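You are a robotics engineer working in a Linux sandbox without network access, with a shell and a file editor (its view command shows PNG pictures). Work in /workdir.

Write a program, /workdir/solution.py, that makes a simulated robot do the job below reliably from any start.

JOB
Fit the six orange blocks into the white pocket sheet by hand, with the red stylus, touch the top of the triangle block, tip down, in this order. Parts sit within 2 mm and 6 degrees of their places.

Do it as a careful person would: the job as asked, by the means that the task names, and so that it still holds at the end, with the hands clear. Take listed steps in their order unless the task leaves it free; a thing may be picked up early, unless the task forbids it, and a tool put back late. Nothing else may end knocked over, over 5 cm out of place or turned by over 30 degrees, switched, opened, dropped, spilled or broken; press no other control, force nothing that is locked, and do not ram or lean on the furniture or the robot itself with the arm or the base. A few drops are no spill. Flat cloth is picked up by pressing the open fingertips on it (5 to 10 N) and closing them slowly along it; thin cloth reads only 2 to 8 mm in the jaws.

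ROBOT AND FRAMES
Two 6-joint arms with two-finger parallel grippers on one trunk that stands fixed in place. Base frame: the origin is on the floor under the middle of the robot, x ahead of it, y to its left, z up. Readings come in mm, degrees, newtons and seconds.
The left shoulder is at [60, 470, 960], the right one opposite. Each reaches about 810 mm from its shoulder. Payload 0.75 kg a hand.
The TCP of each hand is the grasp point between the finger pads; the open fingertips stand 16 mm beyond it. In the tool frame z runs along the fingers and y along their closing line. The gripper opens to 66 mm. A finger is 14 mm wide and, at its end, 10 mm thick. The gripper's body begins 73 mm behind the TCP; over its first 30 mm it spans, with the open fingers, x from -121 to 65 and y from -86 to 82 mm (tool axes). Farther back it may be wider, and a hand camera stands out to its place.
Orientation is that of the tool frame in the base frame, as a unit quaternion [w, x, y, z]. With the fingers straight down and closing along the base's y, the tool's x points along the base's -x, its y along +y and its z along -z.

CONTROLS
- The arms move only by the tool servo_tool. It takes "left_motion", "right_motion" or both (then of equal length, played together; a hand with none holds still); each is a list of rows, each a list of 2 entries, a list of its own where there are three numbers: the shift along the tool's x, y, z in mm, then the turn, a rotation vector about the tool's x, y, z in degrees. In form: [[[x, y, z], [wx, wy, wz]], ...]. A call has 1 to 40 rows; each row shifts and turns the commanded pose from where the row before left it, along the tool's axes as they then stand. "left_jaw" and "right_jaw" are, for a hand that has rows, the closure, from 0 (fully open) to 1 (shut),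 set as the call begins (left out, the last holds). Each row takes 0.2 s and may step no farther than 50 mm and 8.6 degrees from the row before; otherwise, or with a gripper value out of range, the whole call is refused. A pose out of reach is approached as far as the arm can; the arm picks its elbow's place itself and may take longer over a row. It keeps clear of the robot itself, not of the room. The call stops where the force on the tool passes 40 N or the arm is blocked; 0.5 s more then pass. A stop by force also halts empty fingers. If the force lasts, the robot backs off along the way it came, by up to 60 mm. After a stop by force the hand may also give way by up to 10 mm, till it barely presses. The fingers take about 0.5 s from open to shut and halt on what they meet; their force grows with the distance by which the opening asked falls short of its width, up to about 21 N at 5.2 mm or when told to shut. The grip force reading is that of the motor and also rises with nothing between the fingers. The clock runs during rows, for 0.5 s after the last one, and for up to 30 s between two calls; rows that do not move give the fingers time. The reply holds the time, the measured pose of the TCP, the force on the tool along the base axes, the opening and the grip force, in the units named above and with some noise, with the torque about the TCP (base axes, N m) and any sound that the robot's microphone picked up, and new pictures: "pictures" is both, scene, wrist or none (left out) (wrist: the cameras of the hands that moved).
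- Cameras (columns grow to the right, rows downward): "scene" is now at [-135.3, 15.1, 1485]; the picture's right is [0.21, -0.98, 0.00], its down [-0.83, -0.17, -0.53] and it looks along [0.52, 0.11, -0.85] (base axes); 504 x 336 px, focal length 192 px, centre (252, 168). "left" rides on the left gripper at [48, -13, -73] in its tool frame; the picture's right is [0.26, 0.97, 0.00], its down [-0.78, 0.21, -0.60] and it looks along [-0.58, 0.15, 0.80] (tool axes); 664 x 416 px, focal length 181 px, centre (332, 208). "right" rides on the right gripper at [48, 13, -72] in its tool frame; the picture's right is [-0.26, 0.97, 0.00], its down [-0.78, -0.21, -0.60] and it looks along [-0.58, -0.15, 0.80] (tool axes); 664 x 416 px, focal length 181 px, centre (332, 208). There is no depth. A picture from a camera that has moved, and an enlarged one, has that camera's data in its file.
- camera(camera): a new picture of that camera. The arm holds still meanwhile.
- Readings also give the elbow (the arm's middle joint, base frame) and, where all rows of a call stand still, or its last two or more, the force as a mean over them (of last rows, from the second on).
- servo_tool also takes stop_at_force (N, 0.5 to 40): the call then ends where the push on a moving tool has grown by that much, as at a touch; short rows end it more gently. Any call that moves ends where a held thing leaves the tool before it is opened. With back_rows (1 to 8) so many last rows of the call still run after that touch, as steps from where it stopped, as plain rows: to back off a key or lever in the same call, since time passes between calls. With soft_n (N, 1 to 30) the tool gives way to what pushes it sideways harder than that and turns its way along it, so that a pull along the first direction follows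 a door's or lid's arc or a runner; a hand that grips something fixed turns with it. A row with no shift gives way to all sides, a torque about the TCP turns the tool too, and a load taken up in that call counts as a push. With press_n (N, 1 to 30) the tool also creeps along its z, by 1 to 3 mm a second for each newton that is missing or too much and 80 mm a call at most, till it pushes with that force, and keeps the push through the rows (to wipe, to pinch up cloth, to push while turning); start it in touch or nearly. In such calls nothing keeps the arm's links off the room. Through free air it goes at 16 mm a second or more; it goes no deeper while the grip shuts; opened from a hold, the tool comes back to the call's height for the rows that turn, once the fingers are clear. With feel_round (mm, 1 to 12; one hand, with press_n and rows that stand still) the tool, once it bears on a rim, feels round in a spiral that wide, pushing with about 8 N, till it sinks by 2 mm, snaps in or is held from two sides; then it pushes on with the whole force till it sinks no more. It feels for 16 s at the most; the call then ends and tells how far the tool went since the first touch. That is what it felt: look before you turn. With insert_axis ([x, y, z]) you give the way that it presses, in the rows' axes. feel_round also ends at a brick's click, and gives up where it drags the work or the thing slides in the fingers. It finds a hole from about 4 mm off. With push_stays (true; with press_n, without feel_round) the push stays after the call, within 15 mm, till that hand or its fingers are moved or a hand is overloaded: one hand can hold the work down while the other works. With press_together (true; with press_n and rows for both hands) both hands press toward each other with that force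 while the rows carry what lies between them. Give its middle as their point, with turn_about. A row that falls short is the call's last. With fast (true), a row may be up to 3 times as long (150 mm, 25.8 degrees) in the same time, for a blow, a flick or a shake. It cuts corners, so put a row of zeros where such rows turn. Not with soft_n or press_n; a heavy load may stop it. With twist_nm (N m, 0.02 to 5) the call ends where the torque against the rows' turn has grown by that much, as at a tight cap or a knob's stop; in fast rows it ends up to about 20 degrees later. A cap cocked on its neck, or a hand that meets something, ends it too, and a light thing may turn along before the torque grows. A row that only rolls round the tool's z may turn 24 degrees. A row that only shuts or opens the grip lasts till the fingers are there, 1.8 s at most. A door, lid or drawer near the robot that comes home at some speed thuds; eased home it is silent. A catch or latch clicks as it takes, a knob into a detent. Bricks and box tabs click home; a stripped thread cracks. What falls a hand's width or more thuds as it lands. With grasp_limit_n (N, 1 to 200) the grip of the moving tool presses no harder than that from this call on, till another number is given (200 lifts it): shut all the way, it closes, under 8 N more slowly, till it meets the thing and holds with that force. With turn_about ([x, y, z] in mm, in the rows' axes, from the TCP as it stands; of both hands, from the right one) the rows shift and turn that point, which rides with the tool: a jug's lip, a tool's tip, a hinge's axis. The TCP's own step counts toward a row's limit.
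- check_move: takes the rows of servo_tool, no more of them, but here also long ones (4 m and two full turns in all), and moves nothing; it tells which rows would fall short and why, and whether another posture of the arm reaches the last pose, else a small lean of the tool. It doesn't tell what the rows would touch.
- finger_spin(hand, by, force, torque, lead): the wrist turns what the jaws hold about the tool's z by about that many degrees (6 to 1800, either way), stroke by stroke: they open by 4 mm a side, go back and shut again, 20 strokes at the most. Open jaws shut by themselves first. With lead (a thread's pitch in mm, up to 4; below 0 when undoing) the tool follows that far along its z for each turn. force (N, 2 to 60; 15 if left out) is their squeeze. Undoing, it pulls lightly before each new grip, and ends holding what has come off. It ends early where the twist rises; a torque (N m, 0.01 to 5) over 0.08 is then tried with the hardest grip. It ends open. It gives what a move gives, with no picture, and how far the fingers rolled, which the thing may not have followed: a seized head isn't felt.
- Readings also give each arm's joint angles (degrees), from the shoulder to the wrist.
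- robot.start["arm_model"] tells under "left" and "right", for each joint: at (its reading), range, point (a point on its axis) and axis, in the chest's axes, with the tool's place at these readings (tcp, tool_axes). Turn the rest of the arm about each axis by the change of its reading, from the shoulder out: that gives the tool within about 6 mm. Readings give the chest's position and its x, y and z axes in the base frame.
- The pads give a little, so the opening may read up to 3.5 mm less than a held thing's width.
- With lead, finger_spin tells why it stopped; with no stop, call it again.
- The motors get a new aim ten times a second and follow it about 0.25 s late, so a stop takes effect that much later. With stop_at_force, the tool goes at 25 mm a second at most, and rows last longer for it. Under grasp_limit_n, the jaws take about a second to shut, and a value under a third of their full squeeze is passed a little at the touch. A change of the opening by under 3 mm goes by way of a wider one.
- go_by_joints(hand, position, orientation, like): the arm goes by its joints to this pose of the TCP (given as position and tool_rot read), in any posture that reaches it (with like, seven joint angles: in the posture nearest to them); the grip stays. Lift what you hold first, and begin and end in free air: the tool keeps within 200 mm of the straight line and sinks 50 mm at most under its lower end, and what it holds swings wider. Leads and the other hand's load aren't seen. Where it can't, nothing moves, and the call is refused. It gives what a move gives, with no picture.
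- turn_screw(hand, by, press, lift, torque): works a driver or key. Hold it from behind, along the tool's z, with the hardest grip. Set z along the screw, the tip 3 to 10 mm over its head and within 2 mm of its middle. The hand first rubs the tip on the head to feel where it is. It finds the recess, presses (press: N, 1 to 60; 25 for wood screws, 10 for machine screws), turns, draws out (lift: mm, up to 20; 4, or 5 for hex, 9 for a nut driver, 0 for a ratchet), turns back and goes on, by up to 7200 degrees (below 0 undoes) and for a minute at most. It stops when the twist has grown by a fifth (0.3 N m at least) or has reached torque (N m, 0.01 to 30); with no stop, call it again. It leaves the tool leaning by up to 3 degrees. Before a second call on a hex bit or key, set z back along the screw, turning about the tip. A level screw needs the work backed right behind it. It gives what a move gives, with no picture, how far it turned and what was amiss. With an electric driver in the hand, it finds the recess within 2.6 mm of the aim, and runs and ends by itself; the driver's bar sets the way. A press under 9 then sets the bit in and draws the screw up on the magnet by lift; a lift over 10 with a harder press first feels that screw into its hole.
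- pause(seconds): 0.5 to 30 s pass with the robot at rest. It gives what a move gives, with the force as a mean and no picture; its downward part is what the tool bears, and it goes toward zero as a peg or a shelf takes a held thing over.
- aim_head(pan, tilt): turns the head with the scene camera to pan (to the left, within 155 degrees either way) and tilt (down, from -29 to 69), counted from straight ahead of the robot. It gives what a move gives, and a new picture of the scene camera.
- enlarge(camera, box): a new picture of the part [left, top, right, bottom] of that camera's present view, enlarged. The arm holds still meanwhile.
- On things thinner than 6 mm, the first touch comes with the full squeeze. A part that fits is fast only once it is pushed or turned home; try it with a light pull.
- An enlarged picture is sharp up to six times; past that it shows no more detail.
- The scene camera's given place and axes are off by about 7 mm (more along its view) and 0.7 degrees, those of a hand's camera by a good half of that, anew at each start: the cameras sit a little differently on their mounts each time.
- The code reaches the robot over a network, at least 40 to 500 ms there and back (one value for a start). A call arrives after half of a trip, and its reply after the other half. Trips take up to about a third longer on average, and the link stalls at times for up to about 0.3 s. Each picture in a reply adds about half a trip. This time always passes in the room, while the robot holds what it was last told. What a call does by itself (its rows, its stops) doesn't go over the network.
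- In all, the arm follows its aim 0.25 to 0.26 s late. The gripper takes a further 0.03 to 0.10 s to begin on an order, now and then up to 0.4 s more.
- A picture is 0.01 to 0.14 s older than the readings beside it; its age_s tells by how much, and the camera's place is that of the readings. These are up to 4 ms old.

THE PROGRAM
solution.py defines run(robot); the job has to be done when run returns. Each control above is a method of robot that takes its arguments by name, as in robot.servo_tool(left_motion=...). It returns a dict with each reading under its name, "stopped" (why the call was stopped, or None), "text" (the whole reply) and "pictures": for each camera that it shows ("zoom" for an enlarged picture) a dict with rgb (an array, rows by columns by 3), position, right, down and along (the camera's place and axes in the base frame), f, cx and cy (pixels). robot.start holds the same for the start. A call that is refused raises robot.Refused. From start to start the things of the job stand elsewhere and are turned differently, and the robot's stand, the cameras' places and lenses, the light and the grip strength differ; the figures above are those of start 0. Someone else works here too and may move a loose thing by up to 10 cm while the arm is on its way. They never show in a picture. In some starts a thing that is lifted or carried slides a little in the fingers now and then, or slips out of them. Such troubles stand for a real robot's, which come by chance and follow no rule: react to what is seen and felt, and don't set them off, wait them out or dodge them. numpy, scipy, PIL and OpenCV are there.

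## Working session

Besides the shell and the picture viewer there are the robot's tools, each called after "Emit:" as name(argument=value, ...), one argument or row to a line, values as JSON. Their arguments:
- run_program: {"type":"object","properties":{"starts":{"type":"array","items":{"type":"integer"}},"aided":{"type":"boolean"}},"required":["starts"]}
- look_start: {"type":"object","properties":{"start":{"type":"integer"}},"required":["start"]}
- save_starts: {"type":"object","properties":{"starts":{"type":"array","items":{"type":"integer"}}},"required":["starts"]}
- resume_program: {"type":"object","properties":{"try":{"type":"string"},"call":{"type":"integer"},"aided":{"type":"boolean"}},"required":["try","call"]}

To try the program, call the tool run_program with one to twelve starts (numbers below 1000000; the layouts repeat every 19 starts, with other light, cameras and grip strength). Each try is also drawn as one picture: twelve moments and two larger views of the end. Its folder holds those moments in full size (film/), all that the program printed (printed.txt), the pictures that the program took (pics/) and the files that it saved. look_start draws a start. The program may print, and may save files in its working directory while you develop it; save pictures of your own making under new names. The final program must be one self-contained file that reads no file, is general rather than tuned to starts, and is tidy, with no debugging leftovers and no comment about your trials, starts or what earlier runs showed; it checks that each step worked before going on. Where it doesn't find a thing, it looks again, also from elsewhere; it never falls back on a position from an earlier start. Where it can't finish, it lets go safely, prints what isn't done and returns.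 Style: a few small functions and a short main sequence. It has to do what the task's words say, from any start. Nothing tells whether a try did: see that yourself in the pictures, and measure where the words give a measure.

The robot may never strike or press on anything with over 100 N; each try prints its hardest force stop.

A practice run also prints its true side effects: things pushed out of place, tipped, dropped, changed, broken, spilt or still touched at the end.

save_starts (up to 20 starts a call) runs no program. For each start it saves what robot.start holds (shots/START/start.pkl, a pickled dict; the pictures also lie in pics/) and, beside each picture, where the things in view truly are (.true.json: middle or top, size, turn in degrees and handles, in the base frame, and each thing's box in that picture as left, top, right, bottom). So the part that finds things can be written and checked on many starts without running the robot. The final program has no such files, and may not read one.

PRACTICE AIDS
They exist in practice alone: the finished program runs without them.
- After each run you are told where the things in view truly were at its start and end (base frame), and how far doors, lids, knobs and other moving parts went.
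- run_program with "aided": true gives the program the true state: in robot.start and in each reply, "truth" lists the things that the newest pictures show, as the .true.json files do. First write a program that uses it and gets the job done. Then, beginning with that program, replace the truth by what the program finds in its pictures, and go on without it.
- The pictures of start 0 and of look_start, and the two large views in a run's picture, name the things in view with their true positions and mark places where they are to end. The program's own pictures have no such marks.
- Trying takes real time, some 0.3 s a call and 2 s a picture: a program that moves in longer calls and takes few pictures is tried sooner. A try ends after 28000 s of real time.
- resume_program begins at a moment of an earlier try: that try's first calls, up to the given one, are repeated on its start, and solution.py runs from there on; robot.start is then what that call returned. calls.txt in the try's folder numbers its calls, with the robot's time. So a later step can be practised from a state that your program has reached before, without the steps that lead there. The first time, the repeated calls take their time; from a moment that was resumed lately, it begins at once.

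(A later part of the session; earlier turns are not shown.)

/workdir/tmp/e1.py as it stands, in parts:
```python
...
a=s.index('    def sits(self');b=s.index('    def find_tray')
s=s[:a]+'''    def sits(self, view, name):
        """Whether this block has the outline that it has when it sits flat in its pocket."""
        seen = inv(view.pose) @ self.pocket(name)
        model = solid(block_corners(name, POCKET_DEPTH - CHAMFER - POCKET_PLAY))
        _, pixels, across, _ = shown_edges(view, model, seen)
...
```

View /workdir/runs/057_start109/film.png

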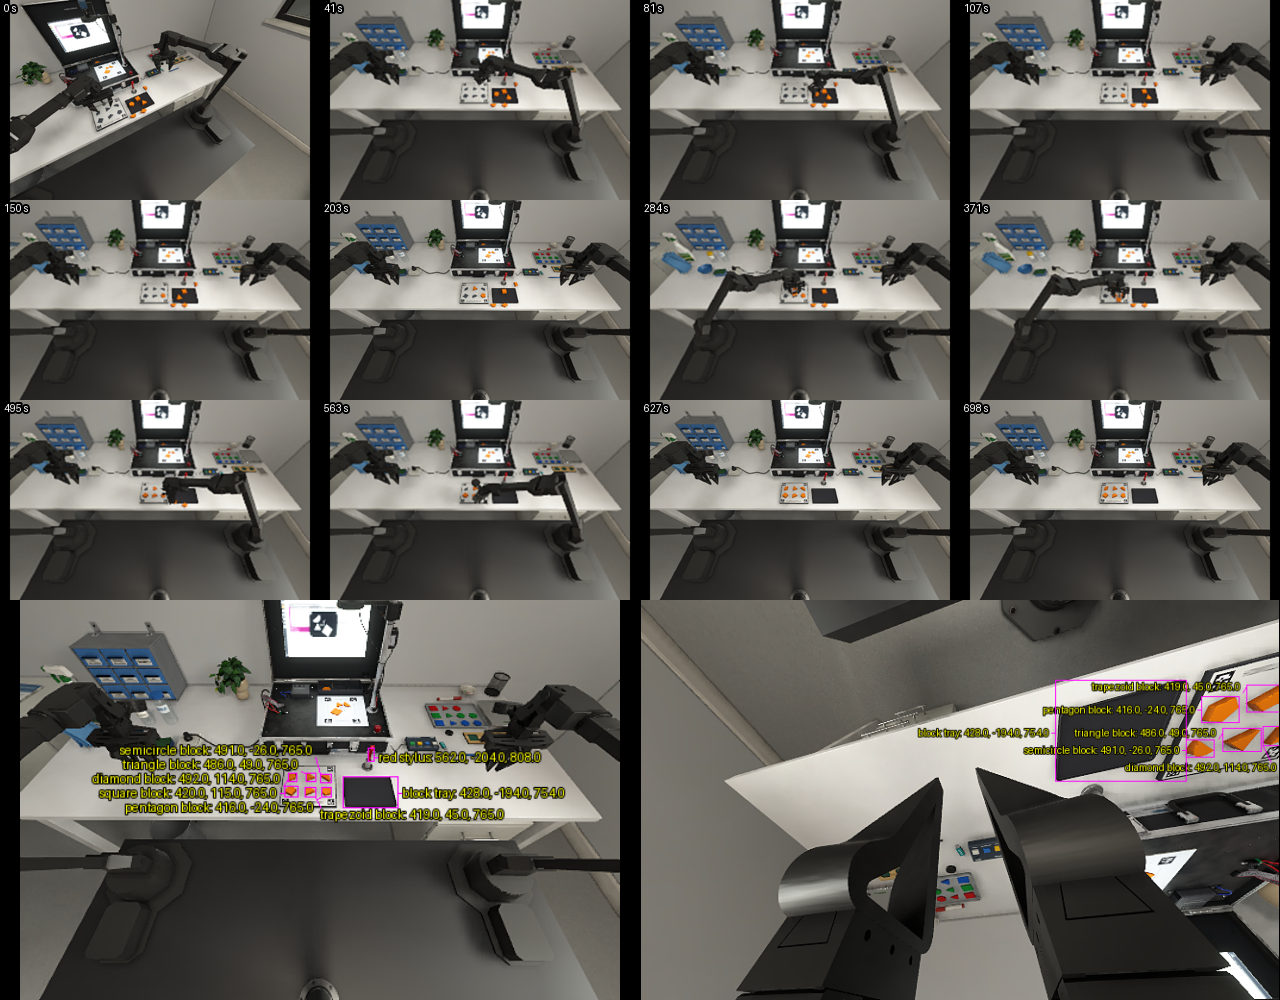

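```bash
cd /workdir; cat > tmp/t57.py <<'E'
import cv2,glob,numpy as np,os
ims=[]
for s in (106,108,109,110,111,113,114,116):
    d='runs/057_start%d'%s;calls=[l.split() for l in open(d+'/calls.txt')]
    pause=[int(c[0]) for c in calls if c[-1]=='pause'][0]
    shots=[int(c[0]) for c in calls if c[-1] in('enlarge','camera','aim_head')]
    pics=[p for p in sorted(glob.glob(d+'/pics/*.png')) if not os.path.basename(p).startswith('000')]
    back=sum(n>pause for n in shots);p=pics[-back-2]
    im=cv2.resize(cv2.imread(p),(480,320));cv2.putText(im,'%d %s'%(s,os.path.basename(p)),(4,16),0,.55,(0,255,255),2);ims.append(im)
cv2.imwrite('tmp/a.png',np.vstack([np.hstack(ims[i:i+3]+[ims[0]*0]*(3-len(ims[i:i+3]))) for i in range(0,len(ims),3)]))
E
python3 tmp/t57.py
```

```text
(no output)
```

View /workdir/tmp/a.png

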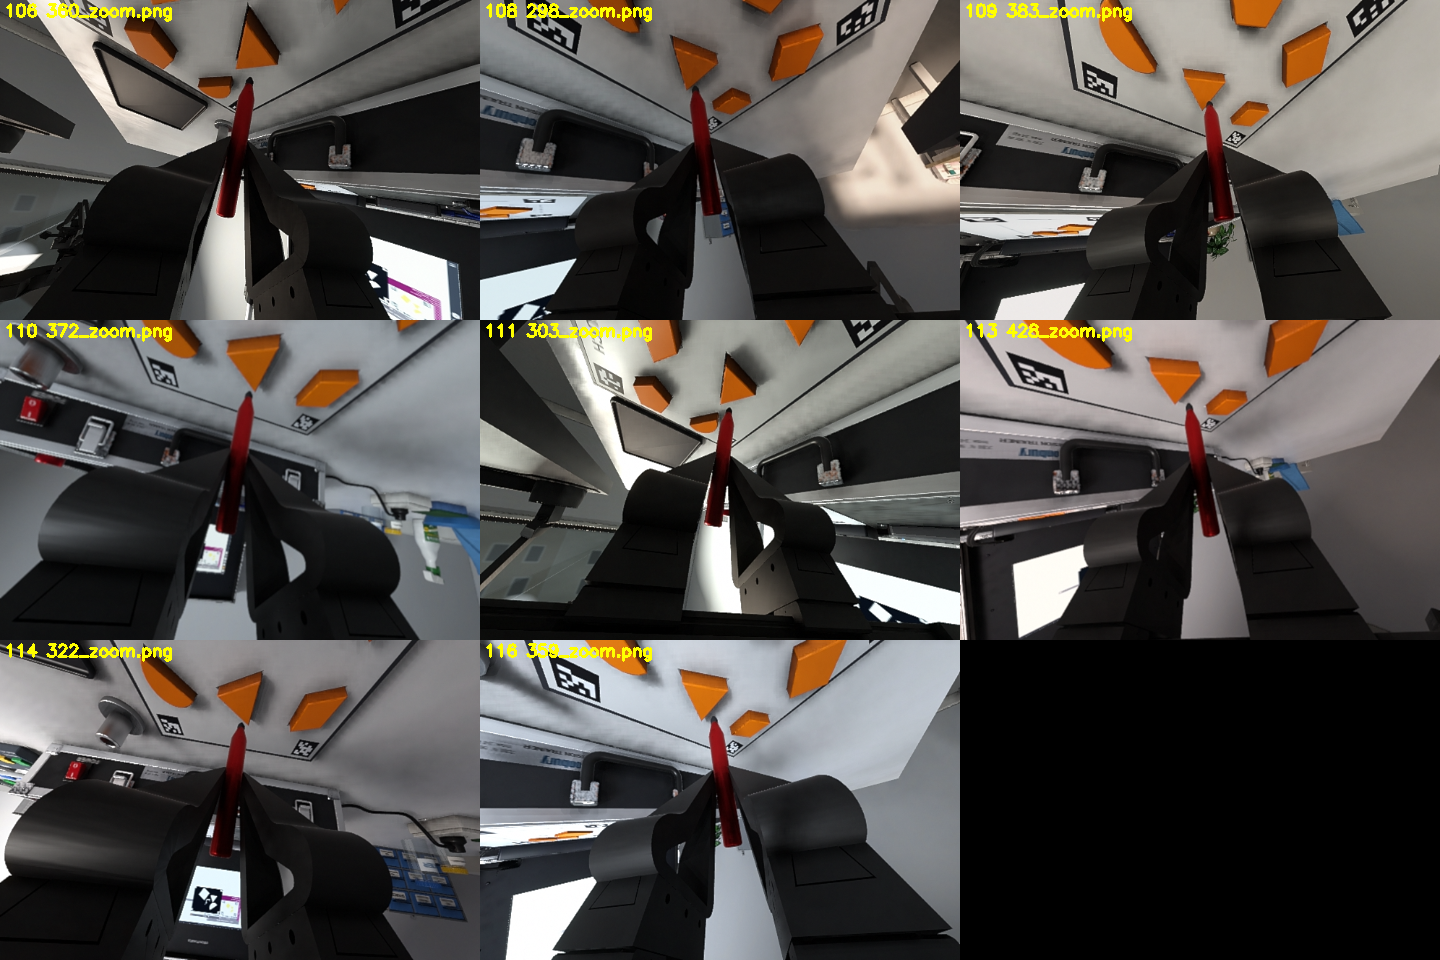

